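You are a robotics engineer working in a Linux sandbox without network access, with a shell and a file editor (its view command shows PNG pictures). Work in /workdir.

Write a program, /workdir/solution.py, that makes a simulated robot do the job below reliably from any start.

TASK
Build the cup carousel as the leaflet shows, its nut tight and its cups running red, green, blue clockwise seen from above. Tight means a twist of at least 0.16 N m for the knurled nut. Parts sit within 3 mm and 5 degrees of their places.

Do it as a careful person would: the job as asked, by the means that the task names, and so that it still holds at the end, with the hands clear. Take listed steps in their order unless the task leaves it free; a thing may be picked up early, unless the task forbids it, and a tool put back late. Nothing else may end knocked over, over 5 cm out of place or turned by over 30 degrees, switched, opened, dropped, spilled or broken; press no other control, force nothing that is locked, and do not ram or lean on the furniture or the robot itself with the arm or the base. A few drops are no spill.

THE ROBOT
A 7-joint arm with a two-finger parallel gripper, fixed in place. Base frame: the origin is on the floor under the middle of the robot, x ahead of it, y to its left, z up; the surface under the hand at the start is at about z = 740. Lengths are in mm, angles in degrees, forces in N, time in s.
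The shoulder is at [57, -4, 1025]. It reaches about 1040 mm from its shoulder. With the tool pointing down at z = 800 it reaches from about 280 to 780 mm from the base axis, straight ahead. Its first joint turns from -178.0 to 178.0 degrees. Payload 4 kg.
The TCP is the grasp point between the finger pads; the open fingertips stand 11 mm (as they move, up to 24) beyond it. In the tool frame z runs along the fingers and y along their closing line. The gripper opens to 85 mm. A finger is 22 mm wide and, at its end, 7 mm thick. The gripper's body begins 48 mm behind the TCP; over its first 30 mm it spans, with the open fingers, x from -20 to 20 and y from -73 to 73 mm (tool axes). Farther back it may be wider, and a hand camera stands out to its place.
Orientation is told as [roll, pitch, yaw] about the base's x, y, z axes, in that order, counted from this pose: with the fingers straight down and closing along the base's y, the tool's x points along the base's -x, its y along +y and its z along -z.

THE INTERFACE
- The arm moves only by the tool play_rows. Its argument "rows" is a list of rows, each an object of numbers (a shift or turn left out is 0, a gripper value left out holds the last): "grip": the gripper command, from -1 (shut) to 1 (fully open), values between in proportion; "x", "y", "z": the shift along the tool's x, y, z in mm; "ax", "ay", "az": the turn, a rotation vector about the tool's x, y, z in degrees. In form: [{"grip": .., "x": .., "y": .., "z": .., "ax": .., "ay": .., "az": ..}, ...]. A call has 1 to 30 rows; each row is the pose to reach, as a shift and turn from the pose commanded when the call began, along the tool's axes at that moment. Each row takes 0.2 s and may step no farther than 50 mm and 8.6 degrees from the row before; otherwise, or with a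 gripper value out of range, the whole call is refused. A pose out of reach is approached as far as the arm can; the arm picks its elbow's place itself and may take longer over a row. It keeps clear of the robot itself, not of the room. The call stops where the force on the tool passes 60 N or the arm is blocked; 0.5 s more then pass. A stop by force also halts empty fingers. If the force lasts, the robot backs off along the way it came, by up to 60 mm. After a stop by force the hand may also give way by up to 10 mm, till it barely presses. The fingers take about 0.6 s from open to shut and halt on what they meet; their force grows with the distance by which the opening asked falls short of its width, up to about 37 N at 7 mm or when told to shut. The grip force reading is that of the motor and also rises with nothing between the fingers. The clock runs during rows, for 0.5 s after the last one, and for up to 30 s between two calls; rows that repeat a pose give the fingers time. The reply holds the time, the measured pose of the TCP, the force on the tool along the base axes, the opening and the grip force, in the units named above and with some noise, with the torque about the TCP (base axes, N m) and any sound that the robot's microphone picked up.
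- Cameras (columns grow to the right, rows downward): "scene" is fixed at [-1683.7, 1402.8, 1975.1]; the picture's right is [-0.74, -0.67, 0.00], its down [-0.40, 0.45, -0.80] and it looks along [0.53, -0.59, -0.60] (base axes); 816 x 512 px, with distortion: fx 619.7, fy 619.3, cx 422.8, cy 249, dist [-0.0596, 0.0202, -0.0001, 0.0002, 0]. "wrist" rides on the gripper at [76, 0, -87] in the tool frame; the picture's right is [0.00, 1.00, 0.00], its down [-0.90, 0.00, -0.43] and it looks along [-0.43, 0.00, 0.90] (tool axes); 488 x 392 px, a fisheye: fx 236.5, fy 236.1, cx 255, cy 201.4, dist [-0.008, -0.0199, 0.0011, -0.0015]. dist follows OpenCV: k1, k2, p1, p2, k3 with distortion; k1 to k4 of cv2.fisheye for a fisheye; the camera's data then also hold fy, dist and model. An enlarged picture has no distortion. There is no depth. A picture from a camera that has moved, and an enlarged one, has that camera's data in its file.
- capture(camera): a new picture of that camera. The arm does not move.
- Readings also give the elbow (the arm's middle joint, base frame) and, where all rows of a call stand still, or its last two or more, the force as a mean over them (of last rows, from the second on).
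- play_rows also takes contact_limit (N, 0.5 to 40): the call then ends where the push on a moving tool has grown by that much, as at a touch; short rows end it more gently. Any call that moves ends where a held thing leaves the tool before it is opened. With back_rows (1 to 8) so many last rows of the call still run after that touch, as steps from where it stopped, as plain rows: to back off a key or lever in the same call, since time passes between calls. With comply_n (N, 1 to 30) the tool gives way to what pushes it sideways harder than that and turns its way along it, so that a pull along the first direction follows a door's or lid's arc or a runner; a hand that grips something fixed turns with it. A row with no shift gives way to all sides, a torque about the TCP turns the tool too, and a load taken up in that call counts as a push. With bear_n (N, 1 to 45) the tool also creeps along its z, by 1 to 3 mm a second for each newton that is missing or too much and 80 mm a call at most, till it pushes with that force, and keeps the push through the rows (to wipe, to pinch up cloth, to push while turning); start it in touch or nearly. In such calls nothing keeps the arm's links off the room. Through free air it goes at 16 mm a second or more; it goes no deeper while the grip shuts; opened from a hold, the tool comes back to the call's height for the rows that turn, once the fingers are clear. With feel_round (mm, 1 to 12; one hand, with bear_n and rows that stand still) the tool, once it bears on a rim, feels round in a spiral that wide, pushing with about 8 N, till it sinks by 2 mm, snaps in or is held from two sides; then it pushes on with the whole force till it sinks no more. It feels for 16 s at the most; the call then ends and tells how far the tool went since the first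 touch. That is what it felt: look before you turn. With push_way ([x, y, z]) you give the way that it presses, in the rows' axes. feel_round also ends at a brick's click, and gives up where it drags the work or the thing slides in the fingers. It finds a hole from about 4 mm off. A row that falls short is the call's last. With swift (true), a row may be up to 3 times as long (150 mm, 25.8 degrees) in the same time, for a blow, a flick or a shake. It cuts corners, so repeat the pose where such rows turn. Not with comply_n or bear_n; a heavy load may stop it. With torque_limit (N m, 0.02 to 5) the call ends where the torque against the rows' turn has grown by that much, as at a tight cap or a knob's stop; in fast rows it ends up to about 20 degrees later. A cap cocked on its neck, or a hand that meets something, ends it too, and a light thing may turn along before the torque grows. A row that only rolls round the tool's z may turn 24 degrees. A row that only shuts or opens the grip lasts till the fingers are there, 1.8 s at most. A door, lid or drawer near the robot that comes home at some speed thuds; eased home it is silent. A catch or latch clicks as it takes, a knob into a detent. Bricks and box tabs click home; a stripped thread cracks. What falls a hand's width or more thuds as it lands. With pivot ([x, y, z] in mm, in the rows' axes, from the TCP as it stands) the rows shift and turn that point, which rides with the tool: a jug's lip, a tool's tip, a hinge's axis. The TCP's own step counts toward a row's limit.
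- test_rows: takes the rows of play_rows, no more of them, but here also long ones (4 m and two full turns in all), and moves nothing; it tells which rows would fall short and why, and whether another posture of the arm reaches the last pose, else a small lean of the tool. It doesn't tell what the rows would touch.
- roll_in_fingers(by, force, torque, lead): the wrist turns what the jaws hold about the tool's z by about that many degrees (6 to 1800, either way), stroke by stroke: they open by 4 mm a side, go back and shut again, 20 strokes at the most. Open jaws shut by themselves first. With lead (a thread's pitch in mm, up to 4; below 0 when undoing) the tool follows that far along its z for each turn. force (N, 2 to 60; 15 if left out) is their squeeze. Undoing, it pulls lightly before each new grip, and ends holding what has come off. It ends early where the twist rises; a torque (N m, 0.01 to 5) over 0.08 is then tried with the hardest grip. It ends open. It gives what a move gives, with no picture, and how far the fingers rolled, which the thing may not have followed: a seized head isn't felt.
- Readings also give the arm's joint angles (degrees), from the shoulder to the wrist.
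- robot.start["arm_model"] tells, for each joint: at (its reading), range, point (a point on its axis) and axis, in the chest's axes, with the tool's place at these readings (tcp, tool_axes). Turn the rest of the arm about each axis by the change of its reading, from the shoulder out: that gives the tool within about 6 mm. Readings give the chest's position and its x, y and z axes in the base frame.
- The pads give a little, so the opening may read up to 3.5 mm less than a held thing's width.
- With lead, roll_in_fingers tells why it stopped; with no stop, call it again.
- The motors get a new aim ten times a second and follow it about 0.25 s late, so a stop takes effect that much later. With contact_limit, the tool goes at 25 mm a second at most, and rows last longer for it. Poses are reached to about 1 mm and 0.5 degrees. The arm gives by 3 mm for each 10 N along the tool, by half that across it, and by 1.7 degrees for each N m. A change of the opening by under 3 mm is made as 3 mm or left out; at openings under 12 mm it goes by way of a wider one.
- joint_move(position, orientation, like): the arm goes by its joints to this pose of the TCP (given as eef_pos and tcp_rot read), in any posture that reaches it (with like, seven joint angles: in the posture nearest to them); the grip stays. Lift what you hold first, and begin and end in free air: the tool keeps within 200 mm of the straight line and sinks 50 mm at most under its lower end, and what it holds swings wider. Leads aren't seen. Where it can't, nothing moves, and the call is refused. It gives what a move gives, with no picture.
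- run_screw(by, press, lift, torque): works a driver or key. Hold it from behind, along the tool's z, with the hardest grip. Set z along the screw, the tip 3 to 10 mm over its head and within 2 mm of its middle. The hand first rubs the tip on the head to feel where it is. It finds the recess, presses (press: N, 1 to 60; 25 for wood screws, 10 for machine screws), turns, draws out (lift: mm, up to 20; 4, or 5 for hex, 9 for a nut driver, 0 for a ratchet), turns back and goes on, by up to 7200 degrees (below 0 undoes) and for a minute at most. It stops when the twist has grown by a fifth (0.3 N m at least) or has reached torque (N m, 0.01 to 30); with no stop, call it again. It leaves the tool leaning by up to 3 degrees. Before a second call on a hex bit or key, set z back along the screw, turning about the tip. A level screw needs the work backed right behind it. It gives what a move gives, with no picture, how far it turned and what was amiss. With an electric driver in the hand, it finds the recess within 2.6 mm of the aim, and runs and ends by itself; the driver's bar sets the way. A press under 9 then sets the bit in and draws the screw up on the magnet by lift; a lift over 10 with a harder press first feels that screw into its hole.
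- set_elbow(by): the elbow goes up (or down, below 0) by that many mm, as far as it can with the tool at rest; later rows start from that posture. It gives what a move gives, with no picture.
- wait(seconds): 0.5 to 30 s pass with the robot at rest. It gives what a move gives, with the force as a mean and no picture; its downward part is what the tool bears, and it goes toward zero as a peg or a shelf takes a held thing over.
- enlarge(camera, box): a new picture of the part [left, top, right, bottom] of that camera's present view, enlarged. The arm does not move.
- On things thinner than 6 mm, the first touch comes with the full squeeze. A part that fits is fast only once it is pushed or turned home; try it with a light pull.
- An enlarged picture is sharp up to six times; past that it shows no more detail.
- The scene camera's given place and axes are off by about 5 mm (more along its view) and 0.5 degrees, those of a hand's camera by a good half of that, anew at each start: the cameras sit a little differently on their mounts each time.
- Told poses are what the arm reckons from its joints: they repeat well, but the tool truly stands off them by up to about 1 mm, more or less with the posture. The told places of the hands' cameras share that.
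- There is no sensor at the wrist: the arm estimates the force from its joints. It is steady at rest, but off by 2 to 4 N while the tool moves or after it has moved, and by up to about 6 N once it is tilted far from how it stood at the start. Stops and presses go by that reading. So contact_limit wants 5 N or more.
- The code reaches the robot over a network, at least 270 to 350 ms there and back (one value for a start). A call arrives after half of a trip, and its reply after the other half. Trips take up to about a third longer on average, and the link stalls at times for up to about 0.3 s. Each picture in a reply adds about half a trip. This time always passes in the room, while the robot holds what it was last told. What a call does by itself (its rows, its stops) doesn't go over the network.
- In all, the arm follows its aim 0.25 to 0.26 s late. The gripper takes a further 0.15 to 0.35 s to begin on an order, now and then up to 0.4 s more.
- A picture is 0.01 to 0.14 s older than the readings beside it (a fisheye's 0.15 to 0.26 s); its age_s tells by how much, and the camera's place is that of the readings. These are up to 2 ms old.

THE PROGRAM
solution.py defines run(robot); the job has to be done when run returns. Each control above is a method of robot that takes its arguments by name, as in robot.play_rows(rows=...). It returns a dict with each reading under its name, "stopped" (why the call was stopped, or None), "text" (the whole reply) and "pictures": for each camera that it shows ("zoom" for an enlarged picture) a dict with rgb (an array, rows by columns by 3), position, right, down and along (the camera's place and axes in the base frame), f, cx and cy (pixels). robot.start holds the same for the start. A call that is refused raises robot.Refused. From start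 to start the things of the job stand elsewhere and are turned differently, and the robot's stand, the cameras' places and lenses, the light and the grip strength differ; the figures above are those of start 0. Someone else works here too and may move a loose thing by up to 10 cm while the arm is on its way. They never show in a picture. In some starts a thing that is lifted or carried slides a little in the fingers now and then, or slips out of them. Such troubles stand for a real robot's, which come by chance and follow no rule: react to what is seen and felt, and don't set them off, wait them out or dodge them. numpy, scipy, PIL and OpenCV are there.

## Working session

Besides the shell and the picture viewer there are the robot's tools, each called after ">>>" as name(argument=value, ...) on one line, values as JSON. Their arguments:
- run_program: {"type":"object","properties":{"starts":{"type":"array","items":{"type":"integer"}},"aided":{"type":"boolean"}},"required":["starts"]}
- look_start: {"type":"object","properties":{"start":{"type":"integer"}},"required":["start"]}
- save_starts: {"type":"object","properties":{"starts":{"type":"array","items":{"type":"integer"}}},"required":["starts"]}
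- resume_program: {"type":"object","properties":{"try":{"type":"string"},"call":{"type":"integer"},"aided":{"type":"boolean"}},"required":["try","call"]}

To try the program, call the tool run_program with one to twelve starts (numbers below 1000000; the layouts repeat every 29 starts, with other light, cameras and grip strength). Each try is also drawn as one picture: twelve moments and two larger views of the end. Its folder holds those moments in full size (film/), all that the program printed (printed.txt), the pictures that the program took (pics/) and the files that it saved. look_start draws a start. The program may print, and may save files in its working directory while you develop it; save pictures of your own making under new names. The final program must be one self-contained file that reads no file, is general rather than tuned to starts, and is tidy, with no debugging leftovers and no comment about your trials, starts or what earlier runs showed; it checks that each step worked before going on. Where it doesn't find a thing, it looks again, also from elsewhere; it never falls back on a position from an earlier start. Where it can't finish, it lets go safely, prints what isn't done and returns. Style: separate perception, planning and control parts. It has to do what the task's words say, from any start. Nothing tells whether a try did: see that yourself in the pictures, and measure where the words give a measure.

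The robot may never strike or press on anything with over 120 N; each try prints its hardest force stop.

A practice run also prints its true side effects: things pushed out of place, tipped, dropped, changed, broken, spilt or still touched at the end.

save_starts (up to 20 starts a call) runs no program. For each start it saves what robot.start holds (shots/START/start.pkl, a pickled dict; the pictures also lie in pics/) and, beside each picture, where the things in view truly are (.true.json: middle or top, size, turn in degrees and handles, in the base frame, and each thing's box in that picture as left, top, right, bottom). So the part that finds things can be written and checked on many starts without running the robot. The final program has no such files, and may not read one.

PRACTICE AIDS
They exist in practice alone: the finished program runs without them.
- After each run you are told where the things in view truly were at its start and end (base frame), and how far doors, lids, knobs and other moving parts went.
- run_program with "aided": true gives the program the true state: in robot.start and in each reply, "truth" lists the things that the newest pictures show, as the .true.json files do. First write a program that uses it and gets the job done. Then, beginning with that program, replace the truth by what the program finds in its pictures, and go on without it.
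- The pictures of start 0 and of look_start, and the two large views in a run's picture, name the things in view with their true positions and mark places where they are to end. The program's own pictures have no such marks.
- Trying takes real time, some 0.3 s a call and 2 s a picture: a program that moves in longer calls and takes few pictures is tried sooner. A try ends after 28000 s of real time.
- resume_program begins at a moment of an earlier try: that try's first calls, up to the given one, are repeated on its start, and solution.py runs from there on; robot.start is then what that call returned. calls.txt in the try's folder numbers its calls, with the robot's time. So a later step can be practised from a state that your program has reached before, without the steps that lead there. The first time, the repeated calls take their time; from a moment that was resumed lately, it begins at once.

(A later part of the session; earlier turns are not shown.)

```bash
cd /workdir && cat src/3_planning.py
```

```text
# ======================================================================================
# Planning
# ======================================================================================

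TRAVEL_HEIGHT = 115.0   # fingertips above the table when the empty hand travels
CLEAR_HEIGHT = 335.0    # and when it has to clear the leaflet as well
LOOK_BACK = 95.0        # how far behind a grip the hand stands to look
TILTS = (0, 8, 15, 22, 30, 38, 45, 52, 60)


def hand_rotation(heading, tilt):
    """The camera's side of the hand faces `heading`, and the fingers lean that way by `tilt`."""
    return turn((heading + 180) * UP) @ turn([0, tilt, 0]) @ FINGERS_DOWN


def heading_of(rotation):
    return bearing(rotation[:, 1]) + 90


def excess(value, limit):
    return max(0.0, value - limit)


class Reach:
    """What the arm can do with its elbow up."""

    def __init__(self, start):
        model = start["arm_model"]
        joints = np.array(model["point"])
        self.shoulder = start["chest position"] + np.r_[joints[0, :2], joints[1, 2]]
        self.upper_arm = np.linalg.norm(joints[3] - joints[1])
        self.forearm = np.linalg.norm(joints[5] - joints[3])
        self.hand = np.linalg.norm(model["tcp"] - joints[5])
        self.span = self.upper_arm + self.forearm

    def azimuth(self, point):
        return bearing(point - self.shoulder)

    def wrist(self, tool):
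        return tool.p - self.hand * tool.axis - self.shoulder

    def joints(self, tool):
        """Rough joint angles, with the elbow straight above the line from shoulder to wrist."""
        wrist = self.wrist(tool)
        a, b, c = self.upper_arm, self.forearm, min(np.linalg.norm(wrist), self.span - 0.1)
        rise = np.arctan2(wrist[2], np.hypot(*wrist[:2]))
        upper = rise + np.arccos(np.clip((a * a + c * c - b * b) / (2 * a * c), -1, 1))
        fore = rise - np.arccos(np.clip((b * b + c * c - a * a) / (2 * b * c), -1, 1))
        out = level(bearing(wrist))
        side, along = np.cross(UP, out), np.cos(fore) * out + np.sin(fore) * UP
        hinge = np.cross(along, tool.axis)
        roll = np.arctan2(np.cross(side, hinge) @ along, side @ hinge)
        spin = np.arctan2(np.cross(hinge, -tool.R[:, 1]) @ tool.axis, hinge @ -tool.R[:, 1])
        bend = np.arccos(np.clip(along @ tool.axis, -1, 1))
        return np.r_[bearing(wrist), np.degrees([np.pi / 2 - upper, 0, upper - fore, -roll, bend, -spin])]

    def strain(self, tool):
        """0 for an easy pose; it grows toward the joints' limits and the straight wrist."""
        stretch = np.linalg.norm(self.wrist(tool))
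        *_, roll, bend, spin = self.joints(tool)
        return (0.3 * excess(stretch, self.span - 25) + 10 * excess(stretch, self.span - 11)
                + excess(280, stretch) + 0.4 * excess(25, bend) + excess(bend, 108)
                + 0.2 * excess(abs(roll), 75) + excess(abs(spin), 145))

    def within(self, tool):
        """The pose, drawn toward the shoulder if it is beyond easy reach."""
        wrist = self.wrist(tool)
        furthest = np.sqrt((self.span - 14) ** 2 - wrist[2] ** 2)
        return tool.shifted(-excess(np.hypot(*wrist[:2]), furthest) * level(bearing(wrist)))

    def blend(self, a, b, share):
        """A pose between two others; the hand turns the way that its last joint allows."""
        headings = [self.azimuth(t.p) + wrap(heading_of(t.R) - self.azimuth(t.p)) for t in (a, b)]
        rests = [turn(-heading * UP) @ t.R for heading, t in zip(headings, (a, b))]
        rest = turn(share * turn_vector(rests[1] @ rests[0].T)) @ rests[0]
        heading = headings[0] + share * (headings[1] - headings[0])
        return Pose(a.p + share * (b.p - a.p), turn(heading * UP) @ rest)


def solids_of(part, pose):
    """Upright cylinders that enclose the part, as rows of x, y, radius and the height of the top."""
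    sine, solids = np.sin(np.radians(pose.lean)), []
    for radius, height in part.solids:
        middle = pose.apply([0, 0, height / 2])
        top = middle[2] + abs(pose.axis[2]) * height / 2 + sine * radius
        solids.append((middle[0], middle[1], np.hypot(radius, sine * height / 2), top))
    return solids


def overlaps(points, obstacles, margin):
    """How deep each point lies in each obstacle, from the side and from above."""
    obstacles = np.reshape(obstacles, (-1, 4))
    sideways = obstacles[:, 2] + margin - apart(points[..., None, :], obstacles[:, :2])
    return sideways, obstacles[:, 3] + margin - points[..., None, 2]


def intrusion(points, obstacles, margin):
    return float(np.minimum(*overlaps(points, obstacles, margin)).max(initial=0))


def lift_needed(points, obstacles, margin):
    sideways, above = overlaps(points, obstacles, margin)
    return float(np.where(sideways > 0, above, 0).max(initial=0))


def grip_on(part, place, heading, tilt):
    """The tool pose for a grip about the part's axis, the fingers closing across their lean."""
    place = turned_over(part, place) if is_upside_down(place) else place
    sine, cosine = np.sin(np.radians(tilt)), np.cos(np.radians(tilt))
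    pinch = np.array([-min(6.0, 20 * sine), 0, tip_reach(part.grip_width) - 4])
    height = part.grip_low + 4 * cosine + (FINGER_HALF_WIDTH + pinch[0]) * sine
    rotation = turn_onto(UP, place.axis) @ hand_rotation(heading, tilt)
    return Pose(place.p + (BALL.radius if part is BALL else height) * place.axis - rotation @ pinch, rotation)


def easiest_heading(reach, part, place, tilt, obstacles):
    """(cost, heading) of the best way to hold the part at this place with this tilt."""
    azimuth, hand = reach.azimuth(place.p), hand_points(part.grip_width + 14)

    def cost(offset):
        tool = grip_on(part, place, azimuth + offset, tilt)
        points = tool.apply(hand)
        # The leaflet stands behind the parts and leans back.
        overhang = ((points - place.p) @ level(azimuth) - 0.5 * (points[:, 2] - TABLE_Z)).max()
        return (reach.strain(tool) + reach.strain(tool.shifted(50 * UP - 10 * level(azimuth)))
                + 4 * intrusion(points, obstacles, 6) + 0.5 * intrusion(points, obstacles, 14)
                + 10 * excess(TABLE_Z + 2, points[:, 2].min())
                + 0.2 * excess(overhang, 20) + 0.02 * abs(offset)), azimuth + offset

    return min(map(cost, range(-135, 136, 15)))


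def plan_grip(reach, part, place, obstacles, goal=None, tilts=TILTS):
    """(cost, heading, tilt) of a grip that also serves for setting the part down at `goal`."""
    options = []
    for tilt in tilts:
        cost, heading = easiest_heading(reach, part, place, tilt, obstacles)
        if goal is not None:
            cost += easiest_heading(reach, part, Pose(goal), tilt, [])[0]
        options.append((cost + (0.3 if part is BALL else 0.1) * tilt, heading, tilt))
    return min(options)


def room_for_fingers(foot, obstacles):
    """A small shift of the grip on a ball, away from whatever the ball has rolled against."""
    beside = [solid for solid in obstacles if solid[3] > foot[2] + BALL.grip_low]
    shifts = [np.zeros(3), *(4 * level(np.arange(0.0, 360, 15)))]
    return min(shifts, key=lambda shift: max(0.0, overlaps(foot + shift, beside, 16)[0].max(initial=0)))


def tool_for(held, foot, rotation):
    """The tool pose, near this rotation, that has the held part upright with its foot there."""
    rotation = turn_onto(rotation @ held.axis, UP) @ rotation
    return Pose(foot - rotation @ held.p, rotation)


def raised(reach, tool, height=TRAVEL_HEIGHT):
    """The pose lifted until all of the hand is this high above the table."""
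    lowest = tool.apply(hand_points(0))[:, 2].min()
    return reach.within(tool.shifted(excess(TABLE_Z + height, lowest) * UP))


def overview(reach, azimuth, distance=390, tilt=30):
    """A high pose from which the camera sees a wide stretch of the table."""
    spot = np.r_[reach.shoulder[:2], TABLE_Z + CLEAR_HEIGHT + 25] + distance * level(azimuth)
    return Pose(spot, hand_rotation(azimuth, tilt))


def plan_look(reach, target, distance, offset=0):
    """A pose from which the camera looks down on the target, leaning only as far as need be."""
    def option(tilt):
        rotation = hand_rotation(reach.azimuth(target) + offset, tilt)
        wanted = Pose(target - distance * rotation[:, 2], rotation)
        pose = reach.within(wanted)
        return reach.strain(pose) + 0.3 * apart(pose.p, wanted.p) + 0.2 * tilt, tilt, pose

    return min(option(tilt) for tilt in (TILTS if offset == 0 else (0,)))[2]


def plan_search(reach, start, table):
    """Spots of the table to look round for something that has rolled away, the nearest first."""
    spots = level_grid(np.r_[start[:2], TABLE_Z], 390, 130).reshape(-1, 3)
    open_table = table.covers(spots[:, None] + 110 * level(np.arange(0.0, 360, 20))).mean(1) > 0.5
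    spots = spots[(apart(spots, start) < 1) | (open_table & (apart(spots, reach.shoulder) < reach.span + 20))]
    return spots[np.argsort(apart(spots, start), kind="stable")]


def plan_travel(reach, start, end):
    """Way of the empty hand: up, across above everything on the table, and down."""
    if apart(start.p, end.p) < 12 and np.linalg.norm(turn_vector(start.R.T @ end.R)) < 20:
        return [end]
    first, last = raised(reach, start), raised(reach, end)
    return [reach.within(reach.blend(first, last, share)) for share in np.linspace(0, 1, 25)] + [end]


def plan_carry(reach, start, end, part, held, obstacles, table):
    """Way of the hand with a part: low over bare table, and over other things only if need be."""
    rim = part.radius * level(np.arange(0.0, 360, 15))
    load = np.vstack([rim, 0.7 * rim[::2], 0.35 * rim[::4], np.zeros((1, 3))])
    hand = hand_points(part.grip_width)
    shares = np.linspace(0, 1, 31)
    straight = [reach.blend(start, end, share) for share in shares]
    feet = np.array([tool.apply(held.p) for tool in straight])
    across = level(bearing(feet[-1] - feet[0]) + 90)

    def route(bulge, peak):
        aside = bulge * np.interp(shares, [0, peak, 1], [0, 1, 0])[:, None] * across
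        tools = [tool.shifted(shift - (foot[2] - TABLE_Z) * UP) for tool, shift, foot in zip(straight, aside, feet)]
        under = np.array([tool.apply(held.p) + load for tool in tools])
        heights = np.array([lift_needed(np.vstack([tool.apply(hand), points]), obstacles, 7)
                            for tool, points in zip(tools, under)])
        unknown = ~table.covers(under).all(1)
        stretches = np.array([np.linalg.norm(reach.wrist(tool)) for tool in tools])
        too_far = np.maximum(stretches - (reach.span - 14), 0) + np.maximum(280 - stretches, 0)
        steps = np.r_[0, apart(under[1:, -1], under[:-1, -1])]
        cost = steps @ (1 + heights / 8 + 30 * unknown + 20 * too_far)
        return float(cost), tools, np.maximum(heights, 8 + 12 * unknown)

    detours = [(0, 0.5)] + [(bulge, peak) for bulge in (-120, -80, -40, 40, 80, 120) for peak in (0.3, 0.7)]
    _, tools, heights = min((route(*detour) for detour in detours), key=lambda item: item[0])
    heights[0] = max(heights[0], feet[0, 2] - TABLE_Z + 6)
    heights[-1] = max(heights[-1], feet[-1, 2] - TABLE_Z)
    heights = np.max([heights, np.r_[heights[1:], 0], np.r_[0, heights[:-1]]], axis=0)
    step = max(apart(feet[0], feet[-1]) / len(shares), 1.0)
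    ramps = heights - 1.5 * step * np.abs(np.arange(len(shares))[:, None] - np.arange(len(shares)))
    return [tool.shifted(height * UP) for tool, height in zip(tools, ramps.max(1))] + [end]


def plan_swing(reach, start, end, height):
    """Way of the hand with a part that it turns as it goes: up to this height, across and down."""
    first, last = (tool.shifted((height - tool.p[2]) * UP) for tool in (start, end))
    return [reach.within(reach.blend(first, last, share)) for share in np.linspace(0, 1, 25)] + [end]


def plan_lying(reach, part, held, tilt, spot, obstacles):
    """The tool pose that has the held part on its side at `spot`, across the arm's reach."""
    def option(offset):
        rotation = hand_rotation(reach.azimuth(spot) + offset, tilt - 90)
        tool = Pose(spot + part.radius * UP - rotation @ held.apply(part.height / 2 * UP), rotation)
        return reach.strain(tool) + 4 * intrusion(tool.apply(hand_points(FULLY_OPEN)), obstacles, 8), offset, tool

    return min(map(option, (-120, -105, -90, -75, -60, 60, 75, 90, 105, 120)))[2]


def plan_parking(reach, part, foot, obstacles, table):
    """A bare spot on the table near `foot`, if possible within reach from straight above."""
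    spots = level_grid(np.r_[foot[:2], TABLE_Z], 420, 10).reshape(-1, 3)
    rim = level(np.arange(0.0, 360, 30))
    clearance = -overlaps(spots, obstacles, part.radius)[0].max(1)
    free = (clearance > 4) & table.covers(spots) & table.covers(spots[:, None] + (part.radius + 4) * rim).all(1)
    if not free.any():
        raise GiveUp("there is no free spot to set the %s down" % part.name)
    near_edge = ~table.covers(spots[:, None] + (part.radius + 25) * rim)
    distance = apart(spots, reach.shoulder)
    cost = (apart(spots, foot) + 15 * np.maximum(30 - clearance, 0) + 40 * near_edge.sum(1)
            + 5 * np.maximum(distance - (reach.span - 50), 0) + 5 * np.maximum(420 - distance, 0))
    return spots[free][cost[free].argmin()]


def plan_drag(reach, foot, obstacles, table):
    """A short shift over bare table that brings the base's stud within easy reach from above."""
    def cost(shift):
        spot = foot + shift
        stud = grip_on(NUT, Pose(spot + STUD_TOP * UP), reach.azimuth(spot), 0)
        crowding = overlaps(spot, obstacles, TURNTABLE.radius + 3)[0].max(initial=0)
        off_table = ~table.covers(spot + 0.8 * BASE.radius * level(np.arange(0.0, 360, 30)))
        return reach.strain(stud) + 20 * crowding + 30 * off_table.sum() + 0.05 * np.linalg.norm(shift)

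    shifts = [length * level(reach.azimuth(foot) + offset)
              for length in range(15, 46, 10) for offset in range(120, 241, 15)]
    best = min(shifts, key=cost)
    return best if cost(best) < cost(np.zeros(3)) - 10 else None


def plan_pockets(reach, pockets, contents):
    """The pockets for red, green and blue. The list runs counter-clockwise, so they count down."""
    def merit(red):
        right = sum(contents[red - turn] is cup for turn, cup in enumerate(CUPS))
        return right, apart(pockets[red], reach.shoulder)

    red = max(range(3), key=merit)
    return [(red - turn) % 3 for turn in range(3)]
```

```bash
cd /workdir && cat src/2_perception.py
```

```text
# ======================================================================================
# Perception
# ======================================================================================

CUE_CONTRAST = {"dark": 0.22, "light": 0.08, "yellow": 0.10, "red": 0.12, "green": 0.08,
                "blue": 0.10, "grey": 0.04}


def camera_pose(picture):
    u, _, vt = np.linalg.svd(np.c_[picture["right"], picture["down"], picture["along"]])
    return Pose(picture["position"], u @ vt)


class WristCamera:
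    """The lens, the camera's told place on the hand, and what has been learnt about it."""

    def __init__(self, picture, tool):
        self.lens = picture
        self.on_tool = tool.inverse() @ camera_pose(picture)
        self.correction = np.zeros(6)
        self.white = np.ones(3, np.float32)

    def box_around(self, tool, points):
        """The box in the fisheye picture that holds these points."""
        q = (tool @ self.on_tool).inverse().apply(points)
        off_axis = np.hypot(q[:, 0], q[:, 1]) + 1e-9
        angle = np.minimum(np.arctan2(off_axis, q[:, 2]), np.radians(50))
        angle = angle * (1 + sum(k * angle ** (2 * i + 2) for i, k in enumerate(self.lens["dist"])))
        pixels = q[:, :2] * (self.lens["f"] * angle / off_axis)[:, None]
        pixels += self.lens["cx"], self.lens["cy"]
        size = np.array(self.lens["rgb"].shape[1::-1])
        low = np.clip(pixels.min(0) - 2, 0, size - 40)
        high = np.clip(pixels.max(0) + 2, low + 40, size)
        trim = np.maximum(high - low - 1.15 * self.lens["f"], 0) / 2
        low, high = low + trim, high - trim
        return [int(v) for v in (*low, *high)]


class View:
    """An enlarged (and so undistorted) wrist picture with its geometry."""

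    def __init__(self, picture, camera, gap):
        self.picture, self.camera, self.gap = picture, camera, gap
        self.rgb = cv2.GaussianBlur(picture["rgb"].astype(np.float32), (0, 0), 0.6)
        self.told = camera_pose(picture)
        self.tool = self.told @ camera.on_tool.inverse()
        self.covers, self.smooth_regions = [], None
        self.correct(camera.correction)
        slope = np.linalg.norm(self.rgb[1:-1, 2:] - self.rgb[1:-1, :-2], axis=2) / 2
        self.grain = max(0.3, float(np.median(slope)))

    def correct(self, correction):
        self.eye = self.told @ Pose(correction[:3], turn(correction[3:]))
        return self

    def project(self, points):
        q = (points - self.eye.p) @ self.eye.R
        middle = self.picture["cx"], self.picture["cy"]
        return q[..., :2] * (self.picture["f"] / np.maximum(q[..., 2:], 1.0)) + middle

    @property
    def middle(self):
        """The point on the table in the middle of the picture."""
        offset = np.array(self.rgb.shape[1::-1]) / 2 - [self.picture["cx"], self.picture["cy"]]
        ray = self.eye.R @ np.r_[offset, self.picture["f"]]
        return self.eye.p + ray * (TABLE_Z - self.eye.p[2]) / ray[2]

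    def mm_per_pixel(self, points):
        return (points - self.eye.p) @ self.eye.axis / self.picture["f"]

    def read(self, image, pixels):
        flat = pixels.reshape(-1, 2).astype(np.float32)
        flat = np.pad(flat, ((0, 1024 - len(flat) % 1024), (0, 0))).reshape(-1, 1024, 2)
        values = cv2.remap(image, flat, None, cv2.INTER_LINEAR, borderMode=cv2.BORDER_REPLICATE)
        values = values.reshape(-1, *image.shape[2:])[:pixels.size // 2]
        return values.reshape(*pixels.shape[:-1], *image.shape[2:])

    def sample(self, image, points):
        return self.read(image, self.project(points))

    def cover(self, pose, radius):
        """Notes a disc that hides what lies behind it."""
        self.covers.append((pose, radius))

    def sees(self, points):
        """Which points are in the picture and hidden by neither the hand nor a cover."""
        pixels = self.project(points)
        seen = ((pixels > 2) & (pixels < np.array(self.rgb.shape[1::-1]) - 3)).all(-1)
        into_tool = self.tool.inverse()
        eye = into_tool.apply(self.eye.p)
        ray = into_tool.apply(points) - eye
        for x in (13.0, -13.0):
            share = (x - eye[0]) / np.minimum(ray[..., 0], -1e-6)
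            y, z = eye[1] + share * ray[..., 1], eye[2] + share * ray[..., 2]
            finger = (z < tip_reach(self.gap) + 3) & (np.abs(y) > self.gap / 2 - 2)
            seen &= ~((share < 1) & (finger | (z < -18)))
        for pose, radius in self.covers:
            ray = points - self.eye.p
            share = (pose.p - self.eye.p) @ pose.axis / (ray @ pose.axis)
            crossing = self.eye.p + share[..., None] * ray
            seen &= (share > 1) | (np.linalg.norm(crossing - pose.p, axis=-1) > radius)
        return seen

    def cue(self, name):
        """A picture in which things of this look are bright and the table is not."""
        r, g, b = np.moveaxis(self.rgb / self.camera.white, -1, 0)
        total = r + g + b + 30
        cues = {"light": lambda: np.log(total), "dark": lambda: -np.log(total),
                "red": lambda: (r - g - 2 * np.abs(g - b)) / total,
                "green": lambda: (g - np.maximum(r, b)) / total,
                "blue": lambda: (b - np.maximum(r, g)) / total,
                "yellow": lambda: (np.minimum(r, g) - b) / total,
                "wood": lambda: np.minimum(r - g, g - b) / total,
                "grey": lambda: (np.minimum(np.minimum(r, g), b) - np.maximum(np.maximum(r, g), b)) / total}
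        return cues[name]().astype(np.float32)


def level_grid(middle, half, step):
    ticks = np.arange(-half, half + step / 2, step)
    x, y = np.meshgrid(ticks, ticks)
    return np.stack([x, y, np.zeros_like(x)], -1) + middle


def outline_scores(view, cue, part, feet, margin):
    """For an upright part at each of these places: how much of its outline shows, 0 to 1."""
    out = level(np.arange(0.0, 360, 10))
    rim = feet[:, None] + part.radius * out
    faces_camera = ((view.eye.p - rim) * out).sum(-1) > 0
    rim[..., 2] += np.where(faces_camera, part.near_edge, part.far_edge)
    step = view.sample(cue, rim - margin * out) - view.sample(cue, rim + margin * out)
    seen = view.sees(rim + margin * out)
    votes = np.clip(step / CUE_CONTRAST[part.cue], -0.5, 1) * seen
    return votes.sum(1) / np.maximum(seen.sum(1), 0.6 * len(out))


def has_colour_of(view, part, foot):
    """Tells parts of like outline apart by the colour of their top."""
    points = foot + 0.87 * part.radius * level(np.arange(0.0, 360, 15)) + part.far_edge * UP
    if part.cue in ("dark", "light", "grey"):
        return np.median(view.sample(view.cue("grey"), points)) > -0.11
    return np.median(view.sample(view.cue(part.cue), points)) > CUE_CONTRAST[part.cue] * 1.2


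def search(view, part, middle, half, least=None):
    """Places near `middle`, at its height, where the part may stand: [(score, foot)], best first."""
    cue, step = view.cue(part.cue), np.clip(part.radius / 12, 2.0, 4.5)
    least = least or (0.75 if part.cue in ("dark", "light", "grey") else 0.5)
    feet = level_grid(middle, half, step).reshape(-1, 3)
    feet = feet[view.sees(feet + part.far_edge * UP + 0.6 * part.radius * view.tool.R[:, 0])]
    out = level(np.arange(0.0, 360, 60))
    tops = feet + part.far_edge * UP
    inner = view.sample(cue, tops[:, None] + 0.87 * part.radius * out)
    outer = view.sample(cue, tops[:, None] + (1.15 * part.radius + 4) * out)
    feet = feet[(inner - outer > 0.4 * CUE_CONTRAST[part.cue]).sum(1) >= 3]
    found = []
    scores = outline_scores(view, cue, part, feet, step) if len(feet) else np.zeros(0)
    while len(feet) and scores.max() > least - 0.1 and len(found) < 12:
        best = feet[scores.argmax()]
        near = level_grid(best, 1.5 * step, step / 4).reshape(-1, 3)
        margin = max(1.2, part.radius / 35, 1.3 * view.mm_per_pixel(best))
        fine = outline_scores(view, cue, part, near, margin) + outline_scores(view, cue, part, near, step)
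        foot = near[fine > fine.max() - 0.03].mean(0)
        if fine.max() / 2 > least and has_colour_of(view, part, foot):
            found.append((fine.max() / 2, foot))
        keep = apart(feet, best) > part.radius
        feet, scores = feet[keep], scores[keep]
    return sorted(found, key=lambda item: -item[0])


def shows_wood(view, points):
    return ((view.sample(view.cue("wood"), points) > 0.05) & (view.sample(view.cue("yellow"), points) < 0.2)
            & view.sees(points))


def search_rest(view, part, middle, half):
    """Places where a wooden board of the ball rest's size lies: [(score, foot)]."""
    grid = level_grid(middle + part.far_edge * UP, half, 2.0)
    wood = cv2.morphologyEx(shows_wood(view, grid).astype(np.uint8), cv2.MORPH_OPEN, np.ones((3, 3)))
    found = []
    for contour in cv2.findContours(wood, cv2.RETR_EXTERNAL, cv2.CHAIN_APPROX_SIMPLE)[0]:
        (u, v), sides, _ = cv2.minAreaRect(contour)
        short, long = 2 * min(sides), 2 * max(sides)
        if 75 < short < 108 and 115 < long < 152:
            fill = 4 * cv2.contourArea(cv2.convexHull(contour)) / (short * long)
            if fill > 0.85:
                score = fill - abs(long - 130) / 200
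                found.append((score, grid[0, 0] + [2 * u, 2 * v, -part.far_edge]))
    return sorted(found, key=lambda item: -item[0])


def ring_points(rings):
    """Points on the rings and the rings' directions there."""
    points, tangents = [], []
    for ring in rings:
        angles = np.linspace(0, 360, int(np.clip(2.5 * ring.radius, 36, 120)), endpoint=False)
        points.append(ring.radius * level(angles) + [ring.x, ring.y, ring.z])
        tangents.append(level(angles + 90))
    return np.vstack(points), np.vstack(tangents)


class EdgeMatch:
    """The picture's edges that lie within `width` of a model's rings."""

    def __init__(self, view, rings, pose, width):
        points, tangents = ring_points(rings)
        seen = view.sees(pose.apply(points))
        self.view, self.points = view, points[seen]
        world = pose.apply(self.points)
        pixels = view.project(world)
        along = view.project(world + 0.1 * tangents[seen] @ pose.R.T) - pixels
        self.normals = along[:, ::-1] * [1, -1] / np.linalg.norm(along, axis=1)[:, None]
        self.scale = view.mm_per_pixel(world)
        self.pixels, self.strong = pixels, np.zeros(len(pixels), bool)
        if len(pixels):
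            self.pixels, self.strong = self._nearest_edges(pixels, width / np.median(self.scale))

    def _nearest_edges(self, pixels, width):
        reach = max(width, 2.0)
        offsets = np.arange(-np.ceil(reach) - 2, np.ceil(reach) + 2.1, 0.5)
        profile = self.view.read(self.view.rgb, pixels[:, None] + offsets[:, None] * self.normals[:, None])
        slope = 2 * np.linalg.norm(gaussian_filter1d(profile, 1.2, axis=1, order=1, mode="nearest"), axis=2)
        before, here, after = slope[:, :-2], slope[:, 1:-1], slope[:, 2:]
        offsets = offsets[1:-1]
        peak = (here > before) & (here >= after) & (np.abs(offsets) <= reach)
        merit = peak * np.sqrt(here) * np.exp(-0.8 * (offsets / reach) ** 2)
        at = np.arange(len(pixels)), merit.argmax(1)
        bend = np.minimum(before[at] - 2 * here[at] + after[at], -1e-6)
        shift = offsets[at[1]] + 0.25 * np.clip((before[at] - after[at]) / bend, -1, 1)
        return pixels + shift[:, None] * self.normals, peak[at] & (here[at] > 2.2 * self.view.grain)

    def misfit(self, pose):
        """Distance of each strong edge from the model at this pose, in mm."""
        miss = ((self.view.project(pose.apply(self.points)) - self.pixels) * self.normals).sum(1)
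        return (miss * self.scale)[self.strong]

    def borne_out(self, pose):
        """How many of the model's visible points have an edge of the picture on them."""
        return int((np.abs(self.misfit(pose)) < np.maximum(0.35, 0.8 * self.scale[self.strong])).sum())


SLIDING = np.array([1, 1, 0, 0, 0, 0], bool)
SHIFTING = np.array([1, 1, 1, 0, 0, 0], bool)
SLIDING_TURNING = np.array([1, 1, 0, 0, 0, 1], bool)
FLOATING = np.array([1, 1, 1, 1, 1, 0], bool)


def fit(views, rings, guess, freedom=SLIDING, widths=(2.0, 1.2, 0.7), anchors=1):
    """Moves the model until its rings lie on the pictures' edges: (pose, share of them that do).

    Each anchor is a weak pull toward the guess, for the directions that the edges leave open.
    """
    change = np.zeros(6)

    def residuals(free, matches):
        change[freedom] = free
        pose = guess.nudged(change)
        return np.concatenate([match.misfit(pose) for match in matches] + [0.04 * free] * anchors)

    for width in widths:
        matches = [EdgeMatch(view, rings, guess.nudged(change), width) for view in views]
        if sum(match.strong.sum() for match in matches) < 8:
            return guess, 0.0
        change[freedom] = least_squares(residuals, change[freedom], args=(matches,), loss="cauchy",
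                                        f_scale=0.2 * width, max_nfev=15).x
    pose = guess.nudged(change)
    visible = sum(len(match.points) for match in matches)
    return pose, sum(match.borne_out(pose) for match in matches) / max(visible, 25)


def best_fit(views, rings, guesses, freedom, least, widths=(2.0, 1.2, 0.7)):
    """The best pose that a fit reaches from any of these guesses, or None if all are poor."""
    best = None
    for guess in guesses:
        pose, quality = fit(views, rings, guess, freedom, widths)
        if quality > least:
            best, least = pose, quality
        if quality > 0.85:
            break
    return best


def socket_turn(view, part, pose):
    """The pose turned about its axis so that the model's sockets lie on those in the picture."""
    points, tangents = ring_points(part.sockets)
    across = 1.2 * np.cross(tangents, UP)
    options = [pose @ Pose(np.zeros(3), turn(angle * UP))
               for angle in np.arange(0, 360 / len(part.sockets), 1.0)]

    def contrast(option):
        step = (view.sample(view.rgb, option.apply(points + across))
                - view.sample(view.rgb, option.apply(points - across)))
        seen = view.sees(option.apply(points))
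        return (np.sqrt(np.linalg.norm(step, axis=1)) * seen).sum() / max(seen.sum(), 20)

    return max(options, key=contrast)


def calibrate(views, feet):
    """The camera's mounting error that makes all these views of the base agree, and its foot."""
    state = np.r_[views[0].camera.correction, np.mean(feet, 0)[:2]]
    matches = [EdgeMatch(view, (RACE,), Pose(foot), 1.5) for view, foot in zip(views, feet)]

    def residuals(state):
        pose = Pose([*state[6:], TABLE_Z])
        for view in views:
            view.correct(state[:6])
        mounting = np.tile(state[:6] * [0.02, 0.02, 0.02, 0.25, 0.25, 0.25], 100)
        return np.concatenate([match.misfit(pose) for match in matches] + [mounting])

    state = least_squares(residuals, state, loss="soft_l1").x
    result = least_squares(residuals, state, loss="cauchy", f_scale=0.3)
    return result.x[:6], np.r_[result.x[6:], TABLE_Z], float(np.percentile(np.abs(result.fun[:-600]), 85))


def table_colour(view, base_foot):
    points = base_foot + np.vstack([r * level(np.arange(0.0, 360, 4)) for r in (95, 105, 115)])
    colour = np.median(view.sample(view.rgb, points[view.sees(points)]), axis=0)
    return colour / colour.mean()


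class TableMap:
    """Where the table has been seen: the smooth region that reaches up to the base."""
    STEP, HALF = 3.0, 750.0

    def __init__(self, views, base_foot):
        self.grid = level_grid(base_foot, self.HALF, self.STEP)
        self.known = np.abs(apart(self.grid, base_foot) - 100) < 12
        for _ in range(3):
            self.known = np.any([self.seen_in(view) for view in views], axis=0)

    def seen_in(self, view):
        """The cells in which this view shows bare table."""
        if view.smooth_regions is None:
            image = np.log(cv2.GaussianBlur(view.sample(view.rgb, self.grid), (0, 0), 0.7) + 10)
            slope = np.hypot(*np.gradient(image, axis=(0, 1))).max(-1)
            smooth = ((slope < 0.022) & view.sees(self.grid)).astype(np.uint8)
            smooth = cv2.morphologyEx(smooth, cv2.MORPH_OPEN, np.ones((4, 4)))
            view.smooth_regions = cv2.connectedComponents(smooth, connectivity=4)[1]
        labels = view.smooth_regions
        sizes = np.bincount(labels.ravel())
        overlap = np.bincount(labels[self.known], minlength=len(sizes))
        overlap[0] = 0
        is_table = (overlap > 150) & ((overlap == overlap.max()) | (overlap > 0.7 * sizes))
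        return is_table[labels]

    def add(self, foot, radius):
        self.known |= apart(self.grid, foot) < radius

    def covers(self, points, mask=None):
        cells = np.rint((points[..., :2] - self.grid[0, 0, :2]) / self.STEP).astype(int)
        cells = np.clip(cells, 0, len(self.grid) - 1)
        return (self.known if mask is None else mask)[cells[..., 1], cells[..., 0]]

    def surrounds(self, view, foot, radius):
        """Whether the view shows table round this place; there is none round a printed picture."""
        out, bare = level(np.arange(0.0, 360, 10)), self.seen_in(view)
        hits = [self.covers(foot + (radius + extra) * out, bare) for extra in (12, 22, 32)]
        return np.any(hits, axis=0).mean() > 0.35


def best_place(views, part, table=None, middle=None, half=450):
    """Where the part stands on the table according to these views, or None."""
    finder = search_rest if part is REST else search
    found = [(score, foot) for view in views
             for score, foot in finder(view, part, view.middle if middle is None else middle, half)
             if table is None or table.surrounds(view, foot, part.radius)]
    if not found:
        return None

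    def support(item):
        return item[0] + 0.1 * sum(apart(item[1], other) < 10 for _, other in found)

    return max(found, key=support)[1]


def mouth_evidence(views, pose):
    """Above 0 if a cup at this pose shows a hollow at its top, below 0 if it is closed there."""
    out, top = level(np.arange(0.0, 360, 10)), CUPS[0].far_edge * UP
    rim, inside = pose.apply(top + 18.3 * out), pose.apply(top + 14.5 * out)
    steps = [(view.sample(view.cue("light"), rim) - view.sample(view.cue("light"), inside))[view.sees(rim)]
             for view in views if unit(view.eye.p - pose.apply(top)) @ pose.axis > 0.2]
    return max((np.percentile(step, 70) - 0.25 for step in steps if len(step) > 12), default=0.0)


def locate(view, part, foot, half=12.0, rings=None, freedom=SLIDING):
    """The exact pose of an upright part that stands about at `foot`, or None."""
    shifts = [np.zeros(3), *(2 * level(np.arange(0.0, 360, 90)))]
    guesses = [Pose(rough + shift) for _, rough in search(view, part, foot, half, 0.4)[:2] for shift in shifts]
    pose = best_fit([view], rings or part.rings, guesses, freedom, 0.45)
    return None if pose and part in CUPS and mouth_evidence([view], pose) < 0 else pose


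def locate_balls(view, middle, half):
    """The feet of the balls that lie on wood or brass, at the height of `middle`."""
    return [foot for _, foot in search(view, BALL_GLEAM, middle, half)]


def locate_seated(view, part, foot, slack=2.5):
    """The pose of a part that sits level with its foot there, or None."""
    pose = locate(view, part, foot, 8)
    if pose is None or apart(pose.p, foot) > slack:
        return None
    free, _ = fit([view], part.rings, pose, FLOATING if part.radius > 50 else SHIFTING)
    return pose if free.lean < 3 and abs(free.p[2] - foot[2]) < 3 else None


def locate_sockets(view, part, pose):
    """The disc's pose with the model's holes or pockets on those in the picture, or None."""
    guess = socket_turn(view, part, pose)
    return best_fit([view], part.rings[:1] + part.sockets, [guess], SLIDING_TURNING, 0.3, (3.0, 1.5, 0.7))


def confirm_sockets(view, part, pose):
    """The disc's known pose, touched up from a view that hides most of it; None if it has moved."""
    pose, quality = fit([view], part.rings[:1] + part.sockets, pose, SLIDING_TURNING, anchors=600)
    return pose if quality > 0.3 else None


def holds_ball(view, hole):
    """A ball shows sharp reflections and mirrors the brass; an empty hole shows smooth steel."""
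    top, sight = hole + CAGE.far_edge * UP, view.eye.p - hole
    patch = level_grid(top + 2.5 * np.r_[sight[:2] / sight[2], 0], 7, 0.5)
    light = view.sample(view.cue("light"), patch)
    sparkle = np.abs(light - cv2.GaussianBlur(light, (0, 0), 3))[apart(patch, patch.mean((0, 1))) < 7].mean()
    near_side = top + 8.7 * level(bearing(sight) + np.arange(-60.0, 61, 10))
    brass = np.median(view.sample(view.cue("yellow"), near_side))
    return (sparkle - 0.068) / 0.04 + (brass - 0.04) / 0.1 > 0


def locate_held(view, part, held):
    """The pose in the tool frame of a part that was gripped at `held` and may have slid, or None."""
    guesses = [(view.tool @ held).shifted(-sag * UP) for sag in (0, 3, 6, 10, 14)]
    pose = best_fit([view], part.rings, guesses, FLOATING, 0.45, (3.0, 1.5, 0.8, 0.5))
    return pose and view.tool.inverse() @ pose


def silhouette_scores(view, cue, part, middles, axes, margin):
    """For a part with its body's middle and its axis as given: how much of its outline shows."""
    radius, height = part.solids[0]
    sight = view.eye.p - middles
    across = unit(np.cross(axes, sight))[:, None]
    toward = np.cross(across, axes[:, None])
    angles = np.r_[np.arange(0.0, 360, 20), 87, 90, 93, 267, 270, 273]
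    cosine, sine = level(angles)[:, :1], level(angles)[:, 1:2]
    ends = -np.sign((axes * sight).sum(1))[:, None, None] * np.clip(12 * cosine, -1, 1) * height / 2
    points = middles[:, None] + radius * (cosine * toward + sine * across) + ends * axes[:, None]
    pixels = view.project(points)
    out = unit(pixels - view.project(middles)[:, None]) * (margin / view.mm_per_pixel(middles))[:, None, None]
    step = view.read(cue, pixels - out) - view.read(cue, pixels + out)
    seen = view.sees(points)
    votes = np.clip(step / CUE_CONTRAST[part.cue], -0.5, 1) * seen
    return votes.sum(1) / np.maximum(seen.sum(1), 0.6 * len(angles))


def locate_fallen(views, part, spot, half=160.0):
    """The pose of a part that lies in any attitude near `spot`, or None.

    Random poses are bred toward those whose outline shows in all views; the edges then decide.
    """
    random, cues = np.random.default_rng(0), [view.cue(part.cue) for view in views]
    radius, height = part.solids[0]
    middles = spot + random.uniform([-half, -half, height / 2], [half, half, 75], (30000, 3))
    axes = unit(random.normal(size=middles.shape) + (3 if radius > 50 else 0.5) * UP)
    for margin in np.geomspace(max(10, radius / 5), 1.5, 8):
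        scores = np.mean([silhouette_scores(view, cue, part, middles, axes, margin)
                          for view, cue in zip(views, cues)], axis=0)
        order = np.argsort(-scores)
        _, firsts = np.unique(np.rint(middles[order] / (margin + 2)), axis=0, return_index=True)
        best = order[np.sort(firsts)[:60]]
        fittest = [(middles[i], axes[i] * np.sign(axes[i, 2])) for i in best[:8] if scores[i] > 0.45]
        spread = margin * random.uniform(0, 0.8, (80 * len(best), 1))
        middles = np.tile(middles[best], (80, 1)) + spread * random.normal(size=(len(spread), 3))
        axes = unit(np.tile(axes[best], (80, 1)) + 1.5 * spread / radius * random.normal(size=middles.shape))
    fittest += [(middle, -axis) for middle, axis in fittest if axis[2] < 0.4]
    guesses = [Pose(middle - height / 2 * axis, turn_onto(UP, axis)) for middle, axis in fittest]
    pose = best_fit(views, part.rings, guesses, FLOATING, 0.35, (4.0, 2.0, 1.2, 0.7))
    if pose and part in CUPS:
        pose = max(pose, turned_over(part, pose), key=lambda option: mouth_evidence(views, option))
    return pose


class BallMirror:
    """Every ball mirrors the same room, so the balls on the rest show what a stray one looks like."""

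    def __init__(self, view, feet):
        rise = np.linspace(-0.3, 1, 140)[:, None]
        self.directions = np.sqrt(1 - rise ** 2) * level(137.5 * np.arange(len(rise))) + rise * UP
        nearness = np.exp((self.directions @ self.directions.T - 1) / 0.2)
        self.detail = np.eye(len(rise)) - nearness / nearness.sum(0)
        self.room = self.mirrored(view, np.array(feet)).mean(0)

    def mirrored(self, view, feet):
        centres = feet[:, None] + BALL.radius * UP
        normals = unit(self.directions + unit(view.eye.p - centres))
        return view.sample(view.cue("light"), centres + BALL.radius * normals) @ self.detail

    def likeness(self, views, feet):
        total, count = np.zeros(len(feet)), np.zeros(len(feet))
        for view in views:
            seen = view.sees(feet + 1.5 * BALL.radius * UP)
            image = self.mirrored(view, feet[seen])
            total[seen] += 2 * (image @ self.room) / ((image * image).sum(1) + self.room @ self.room)
            count += seen
        return total / np.maximum(count, min(2, len(views)))

    def locate(self, views, middle, half, least, known=()):
        """The foot of the likeliest ball at the height of `middle`, other than the known ones, or None."""
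        feet = level_grid(middle, half, 1.5).reshape(-1, 3)
        for other in known:
            feet = feet[apart(feet, other) > 1.4 * BALL.radius]
        feet = level_grid(feet[self.likeness(views, feet).argmax()], 1.5, 0.3).reshape(-1, 3)
        scores = self.likeness(views, feet)
        return feet[scores.argmax()] if scores.max() > least else None
```

```bash
cd /workdir && cat dev/debug.py dev/plan_all.py build.sh dev/off.py; ls runs | tail -8; for s in 3 12 14; do echo "---- $s"; grep -n '!!!!!\|INJECTED\|=====' runs/017_start$s/log.txt | tail -32 | cut -c1-160; done
```

```text
# ---- development layer ----
import pickle as _pk, traceback as _tb, time as _tm
_L = open("log.txt", "w")
def LOG(*a):
    print(*[np.round(x, 2).tolist() if isinstance(x, np.ndarray) else round(x, 2) if isinstance(x, float) else x for x in a], file=_L, flush=True)
def _ps(p): return "None" if p is None else "%s lean %.1f" % (np.round(p.p, 2).tolist(), p.lean)
class _Rob:
    def __init__(s, r): s.r = r; s.start = r.start; s.Refused = r.Refused; s.n = 0; s.k = 0; s.truth = None
    def __getattr__(s, name):
        def f(**k):
            import inspect
            who = "<".join(fr.function for fr in inspect.stack(0)[1:9] if fr.function not in ("call", "play", "follow", "picture", "<lambda>", "advance", "build", "run", "_run", "w", "<module>"))
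            if name == "play_rows" and _INJ.get("armed") and who.startswith("move<carry") and "park" not in who and len(k["rows"]) > 9:
                at = max(2, int(_INJ.pop("armed") * len(k["rows"]))); rows = [dict(r) for r in k["rows"][:at + 4]]
                for r_ in rows[at:]: r_["grip"] = 2 * (_B[0].arm.load_width + 7) / 85 - 1
                o = s.r.play_rows(rows=rows); s.n += 1
                LOG("#%d INJECTED drop of" % s.n, _B[0].hand.part.name, "row", at, "of", len(k["rows"]), o["eef_pos"])
                k = dict(rows=[{"grip": _B[0].arm.grip}])
            o = getattr(s.r, name)(**k); s.n += 1
            if name == "enlarge":
                s.k += 1
                pic = dict(o["pictures"]["zoom"]); pic.pop("rgb")
                _META[s.n] = dict(pic=pic, gap=_B[0].arm.gap, corr=_B[0].scout.camera.correction.copy(), white=_B[0].scout.camera.white.copy(), who=who,
                                  base=_B[0].scout.base, load=None if _B[0].hand.part is None else (_B[0].hand.part.name, _B[0].hand.held.p, _B[0].hand.held.R), truth=o.get("truth"))
                cv2.imwrite("v%03d.png" % s.n, o["pictures"]["zoom"]["rgb"][..., ::-1])
                LOG("#%d" % s.n, "PIC", k["box"], who)
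            else:
                kk = {a: (b if a != "rows" else len(b) if "grip" not in b[0] else b[0]) for a, b in k.items() if a not in ("position", "orientation", "like")}
                LOG("#%d" % s.n, o.get("clock"), name[:4], kk, o["eef_pos"], "F", o["contact_force"], "g", o["finger_gap"], o["finger_force"], "j", [round(j) for j in o["joint angles"]], (o["stopped"] or "")[:70], who)
                lines = [l for l in o["text"].split("\n") if l.split(":")[0] not in ("clock", "eef_pos", "tcp_rot", "contact_force", "ft_torque", "finger_gap", "finger_force", "joint angles", "elbow", "mean force", "chest position", "chest axes", "joints allow a turn about the tool's z of") and not l.startswith("stopped in row")]
                if lines: LOG("    TEXT", lines, o["ft_torque"])
            return o
        return f
_META, _B, _INJ = {}, [], {}
exec(_PLAN_SRC)
_carry = Handler.carry
def carry(s, *a, **k):
    import inspect
    if inspect.stack(0)[1].function != "park":
        n = _INJ[s.part.name] = _INJ.get(s.part.name, 0) + 1
        _INJ["armed"] = inject(s.part.name, n, _INJ["rng"])
    try: return _carry(s, *a, **k)
    finally: _INJ.pop("armed", None)
Handler.carry = carry
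_ml = BallMirror.locate
def _mloc(s, views, middle, half, least, known=()):
    r = _ml(s, views, middle, half, least, known)
    LOG("    mirror", middle, half, r, None if r is None else float(s.likeness(views, r[None])[0])); return r
BallMirror.locate = _mloc
def _wrap(name, show):
    f = globals()[name]
    def w(*a, **k):
        r = f(*a, **k)
        try: LOG("   ", name, show(r, *a, **k))
        except Exception as e: LOG("   ", name, "?", repr(e))
        return r
    globals()[name] = w
_wrap("fit", lambda r, v, rings, g, *a, **k: "r%.0f n%d %s d=%s q=%.2f" % (rings[0].radius, len(rings), _ps(r[0]), np.round(r[0].p - g.p, 2).tolist(), r[1]))
_wrap("calibrate", lambda r, *a: (np.round(r[0], 2).tolist(), np.round(r[1], 2).tolist(), round(r[2], 2)))
_wrap("best_place", lambda r, v, p, *a: (p.name, None if r is None else np.round(r[:2]).tolist()))
_wrap("plan_grip", lambda r, re, p, *a: (p.name, np.round(r, 1).tolist()))
_wrap("plan_carry", lambda r, re, s, e, p, held, *a: [np.round(t.apply(held.p) - [0, 0, 740]).astype(int).tolist() for t in r[::5]])
_init = Builder.__init__
def _binit(s, r): _init(s, r); _B.append(s)
Builder.__init__ = _binit
_ns = Builder.next_step
def _next(s):
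    r = _ns(s); LOG("=====", s.scout.top.name, "lost", s.scout.lost and s.scout.lost.name, [c and c.name for c in s.scout.contents], s.scout.base); return r
Builder.next_step = _next
_print, _TR = print, []
def print(*a, **k):
    if "file" not in k and str(a[0]).startswith("Trying again"): LOG("!!!!!", a[0][14:]); _TR.append(a[0][14:-1])
    else: _print(*a, **k)
_wrap("locate_held", lambda r, v, p, h: (p.name, "None" if r is None else "SLID %s turn %s" % (np.round(r.p - h.p, 1).tolist(), np.round(turn_vector(turn_onto(h.axis, r.axis)), 1).tolist())))
_wrap("locate_fallen", lambda r, v, p, spot: (p.name, np.round(spot).tolist(), _ps(r)))
_wrap("plan_drag", lambda r, *a: r)
_wrap("plan_parking", lambda r, *a: r)
_run = run
def run(robot):
    _INJ["rng"] = np.random.default_rng(int(abs(robot.start["eef_pos"][0] * 10 + robot.start["eef_pos"][1] * 1000)) + SEED)
    r = _Rob(robot); t0 = _tm.process_time()
    try: _run(r)
    except Exception: print(_tb.format_exc()[-900:])
    _pk.dump(dict(meta=_META, lens={k: v for k, v in robot.start["pictures"]["wrist"].items()}, tool=(robot.start["eef_pos"], robot.start["tcp_rot"])), open("meta.pkl", "wb"))
    print(dict(Counter(_TR)), "calls", r.n, "pics", r.k, "clock", _B[0].arm.reading["clock"], "cpu %.0f" % (_tm.process_time() - t0))
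SEED=2
def inject(name, n, rng):
    if "cup" in name: return rng.uniform(0.4, 0.8) if n <= 2 else None
    if n == 1 or (name == "ball" and n == 4): return rng.uniform(0.3, 0.9)
#!/bin/bash
cd /workdir
if [ "$1" = final ]; then cat src/[1-9]*.py > solution.py
else (cat src/[1-9]*.py; echo; python3 -c "print('_PLAN_SRC =', repr(open('dev/plan_${1:-none}.py').read()))"; cat dev/debug.py) > solution.py; fi
python3 -c "import ast;ast.parse(open('solution.py').read())" && wc -l solution.py
"""offline access to the pictures of a run: from off import *; v=view('runs/010_start0',12)"""
import glob,pickle,os
exec("".join(open(f).read() for f in sorted(glob.glob('/workdir/src/[1-9]*.py'))))
_c={}
def meta(run):
    if run not in _c: _c[run]=pickle.load(open(run+'/meta.pkl','rb'))
    return _c[run]
def view(run,n):
    M=meta(run); m=M['meta'][n]
    tool=Pose(M['tool'][0],Rotation.from_euler('xyz',M['tool'][1],degrees=True).as_matrix()@FINGERS_DOWN)
    cam=WristCamera(M['lens'],tool); cam.correction=m['corr']; cam.white=m['white']
    v=View(dict(m['pic'],rgb=cv2.imread('%s/v%03d.png'%(run,n))[...,::-1].copy()),cam,m['gap']); v.m=m
    return v
def draw(v,items,scale=1.5):
    im=cv2.resize(v.picture['rgb'][...,::-1],None,fx=scale,fy=scale,interpolation=cv2.INTER_CUBIC).copy()
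    for rings,pose in items:
        P=pose.apply(ring_points(rings)[0]); s=v.sees(P)
        for q,k in zip(v.project(P),s): cv2.circle(im,tuple(int(round(x)) for x in (q+.5)*scale-.5),1,(0,255,0) if k else (0,0,255),-1)
    return im
def tile(ims,cols,size,out='/tmp/m.png'):
    a=[]
    for im in ims:
        s=size/max(im.shape[:2]); im=cv2.resize(im,None,fx=s,fy=s,interpolation=cv2.INTER_AREA)
        c=np.zeros((size,size,3),np.uint8); c[:im.shape[0],:im.shape[1]]=im[:size,:size]; a.append(c)
    while len(a)%cols: a.append(a[0]*0)
    cv2.imwrite(out,np.vstack([np.hstack(a[i:i+cols]) for i in range(0,len(a),cols)]))
np.set_printoptions(precision=2,suppress=True,linewidth=200)
016_start12
016_start14
016_start25
016_start3
017_start12
017_start14
017_start25
017_start3
---- 3
477:===== ball cage lost None ['ball', 'ball', None, 'ball', 'ball', 'ball'] [591.0, 357.64, 740.0]
508:===== ball cage lost None ['ball', 'ball', 'ball', 'ball', 'ball', 'ball'] [590.88, 357.55, 740.0]
525:#344 INJECTED drop of turntable row 6 of 17 [768.7, 192.8, 785.9]
527:!!!!! a part slipped out of the fingers.
532:===== ball cage lost turntable ['ball', 'ball', 'ball', 'ball', 'ball', 'ball'] [590.88, 357.55, 740.0]
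546:===== ball cage lost None ['ball', 'ball', 'ball', 'ball', 'ball', 'ball'] [590.9, 357.34, 740.0]
593:===== turntable lost None [None, None, None] [590.61, 357.29, 740.0]
614:#393 INJECTED drop of nut row 14 of 17 [590.6, 356.9, 847.3]
616:!!!!! a part slipped out of the fingers.
621:===== turntable lost nut [None, None, None] [590.61, 357.29, 740.0]
650:!!!!! the arm did not get to its place.
654:!!!!! the arm did not get to its place.
658:!!!!! the arm did not get to its place.
662:===== turntable lost nut [None, None, None] [590.61, 357.29, 740.0]
707:===== turntable lost None [None, None, None] [590.95, 357.34, 740.0]
736:!!!!! the nut did not meet the stud.
754:===== turntable lost None [None, None, None] [590.84, 357.43, 740.0]
786:!!!!! the nut did not meet the stud.
805:===== turntable lost None [None, None, None] [590.82, 357.61, 740.0]
836:!!!!! the nut did not meet the stud.
854:===== turntable lost None [None, None, None] [590.86, 357.48, 740.0]
886:!!!!! the nut did not meet the stud.
904:===== turntable lost None [None, None, None] [591.08, 357.29, 740.0]
934:!!!!! the nut did not meet the stud.
952:===== turntable lost None [None, None, None] [590.99, 357.34, 740.0]
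990:!!!!! the nut did not come tight on its seat.
992:===== turntable lost nut [None, None, None] [590.99, 357.34, 740.0]
997:!!!!! the arm did not get to its place.
1001:!!!!! the arm did not get to its place.
1005:!!!!! the arm did not get to its place.
1009:!!!!! the arm did not get to its place.
1013:!!!!! the arm did not get to its place.
---- 12
248:#165 INJECTED drop of ball row 15 of 18 [425.0, 478.5, 779.2]
250:!!!!! a part slipped out of the fingers.
260:===== ball cage lost None ['ball', None, None, None, None, 'ball'] [524.59, 522.43, 740.0]
294:===== ball cage lost None ['ball', 'ball', None, None, None, 'ball'] [524.74, 522.42, 740.0]
323:===== ball cage lost None ['ball', 'ball', None, None, 'ball', 'ball'] [524.64, 522.54, 740.0]
352:===== ball cage lost None ['ball', 'ball', None, 'ball', 'ball', 'ball'] [524.69, 522.44, 740.0]
382:===== ball cage lost None ['ball', 'ball', 'ball', 'ball', 'ball', 'ball'] [524.69, 522.45, 740.0]
399:#272 INJECTED drop of turntable row 13 of 26 [552.7, 446.5, 853.1]
401:!!!!! a part slipped out of the fingers.
406:===== ball cage lost turntable ['ball', 'ball', 'ball', 'ball', 'ball', 'ball'] [524.69, 522.45, 740.0]
434:===== ball cage lost None ['ball', 'ball', 'ball', 'ball', 'ball', 'ball'] [524.61, 522.73, 740.0]
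485:===== turntable lost None [None, None, None] [524.67, 522.72, 740.0]
505:#333 INJECTED drop of nut row 17 of 20 [460.0, 446.9, 820.8]
507:!!!!! a part slipped out of the fingers.
512:===== turntable lost nut [None, None, None] [524.67, 522.72, 740.0]
537:===== turntable lost None [None, None, None] [524.95, 522.91, 740.0]
587:===== turntable lost None [None, None, None] [524.6, 522.69, 740.0]
605:#384 INJECTED drop of red cup row 19 of 28 [556.5, 562.4, 864.2]
608:!!!!! a part slipped out of the fingers.
613:===== turntable lost red cup [None, None, None] [524.6, 522.69, 740.0]
646:!!!!! the fingers met something on the way down to the red cup.
648:!!!!! the arm did not get to its place.
652:===== turntable lost red cup [None, None, None] [524.6, 522.69, 740.0]
684:!!!!! the fingers met something on the way down to the red cup.
686:===== turntable lost red cup [None, None, None] [524.6, 522.69, 740.0]
691:!!!!! the arm did not get to its place.
695:!!!!! the arm did not get to its place.
699:!!!!! the arm did not get to its place.
703:!!!!! the arm did not get to its place.
707:!!!!! the arm did not get to its place.
711:!!!!! the arm did not get to its place.
715:!!!!! the arm did not get to its place.
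---- 14
167:===== ball cage lost None [None, None, None, None, None, None] [547.15, 490.05, 740.0]
204:===== ball cage lost None ['ball', None, None, None, None, None] [547.14, 489.83, 740.0]
235:===== ball cage lost None ['ball', None, None, None, None, 'ball'] [547.42, 489.71, 740.0]
253:#160 INJECTED drop of ball row 17 of 21 [448.0, 404.8, 777.6]
255:!!!!! a part slipped out of the fingers.
265:===== ball cage lost None ['ball', None, None, None, None, 'ball'] [547.36, 490.06, 740.0]
302:===== ball cage lost None ['ball', 'ball', None, None, None, 'ball'] [547.38, 489.89, 740.0]
333:===== ball cage lost None ['ball', 'ball', None, None, 'ball', 'ball'] [547.31, 489.75, 740.0]
364:===== ball cage lost None ['ball', 'ball', None, 'ball', 'ball', 'ball'] [547.24, 489.96, 740.0]
395:===== ball cage lost None ['ball', 'ball', 'ball', 'ball', 'ball', 'ball'] [547.28, 489.81, 740.0]
416:#269 INJECTED drop of turntable row 10 of 17 [653.4, 324.5, 800.4]
418:!!!!! a part slipped out of the fingers.
423:===== ball cage lost turntable ['ball', 'ball', 'ball', 'ball', 'ball', 'ball'] [547.28, 489.81, 740.0]
451:===== ball cage lost None ['ball', 'ball', 'ball', 'ball', 'ball', 'ball'] [547.36, 489.52, 740.0]
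503:===== turntable lost None [None, None, None] [547.46, 489.42, 740.0]
521:#329 INJECTED drop of nut row 11 of 20 [623.9, 405.5, 818.0]
523:!!!!! a part slipped out of the fingers.
528:===== turntable lost nut [None, None, None] [547.46, 489.42, 740.0]
553:===== turntable lost None [None, None, None] [547.78, 489.68, 740.0]
601:===== turntable lost None [None, None, None] [547.21, 489.06, 740.0]
618:#384 INJECTED drop of red cup row 15 of 21 [585.4, 330.8, 794.3]
621:!!!!! the arm did not get to its place.
626:!!!!! the arm did not get to its place.
646:===== turntable lost None [None, None, None] [547.53, 489.33, 740.0]
657:!!!!! the red cup is not where it was.
659:===== turntable lost red cup [None, None, None] [547.53, 489.33, 740.0]
686:!!!!! the arm did not get to its place.
690:!!!!! the arm did not get to its place.
694:!!!!! the arm did not get to its place.
698:!!!!! the arm did not get to its place.
702:!!!!! the arm did not get to its place.
706:!!!!! the arm did not get to its place.
```

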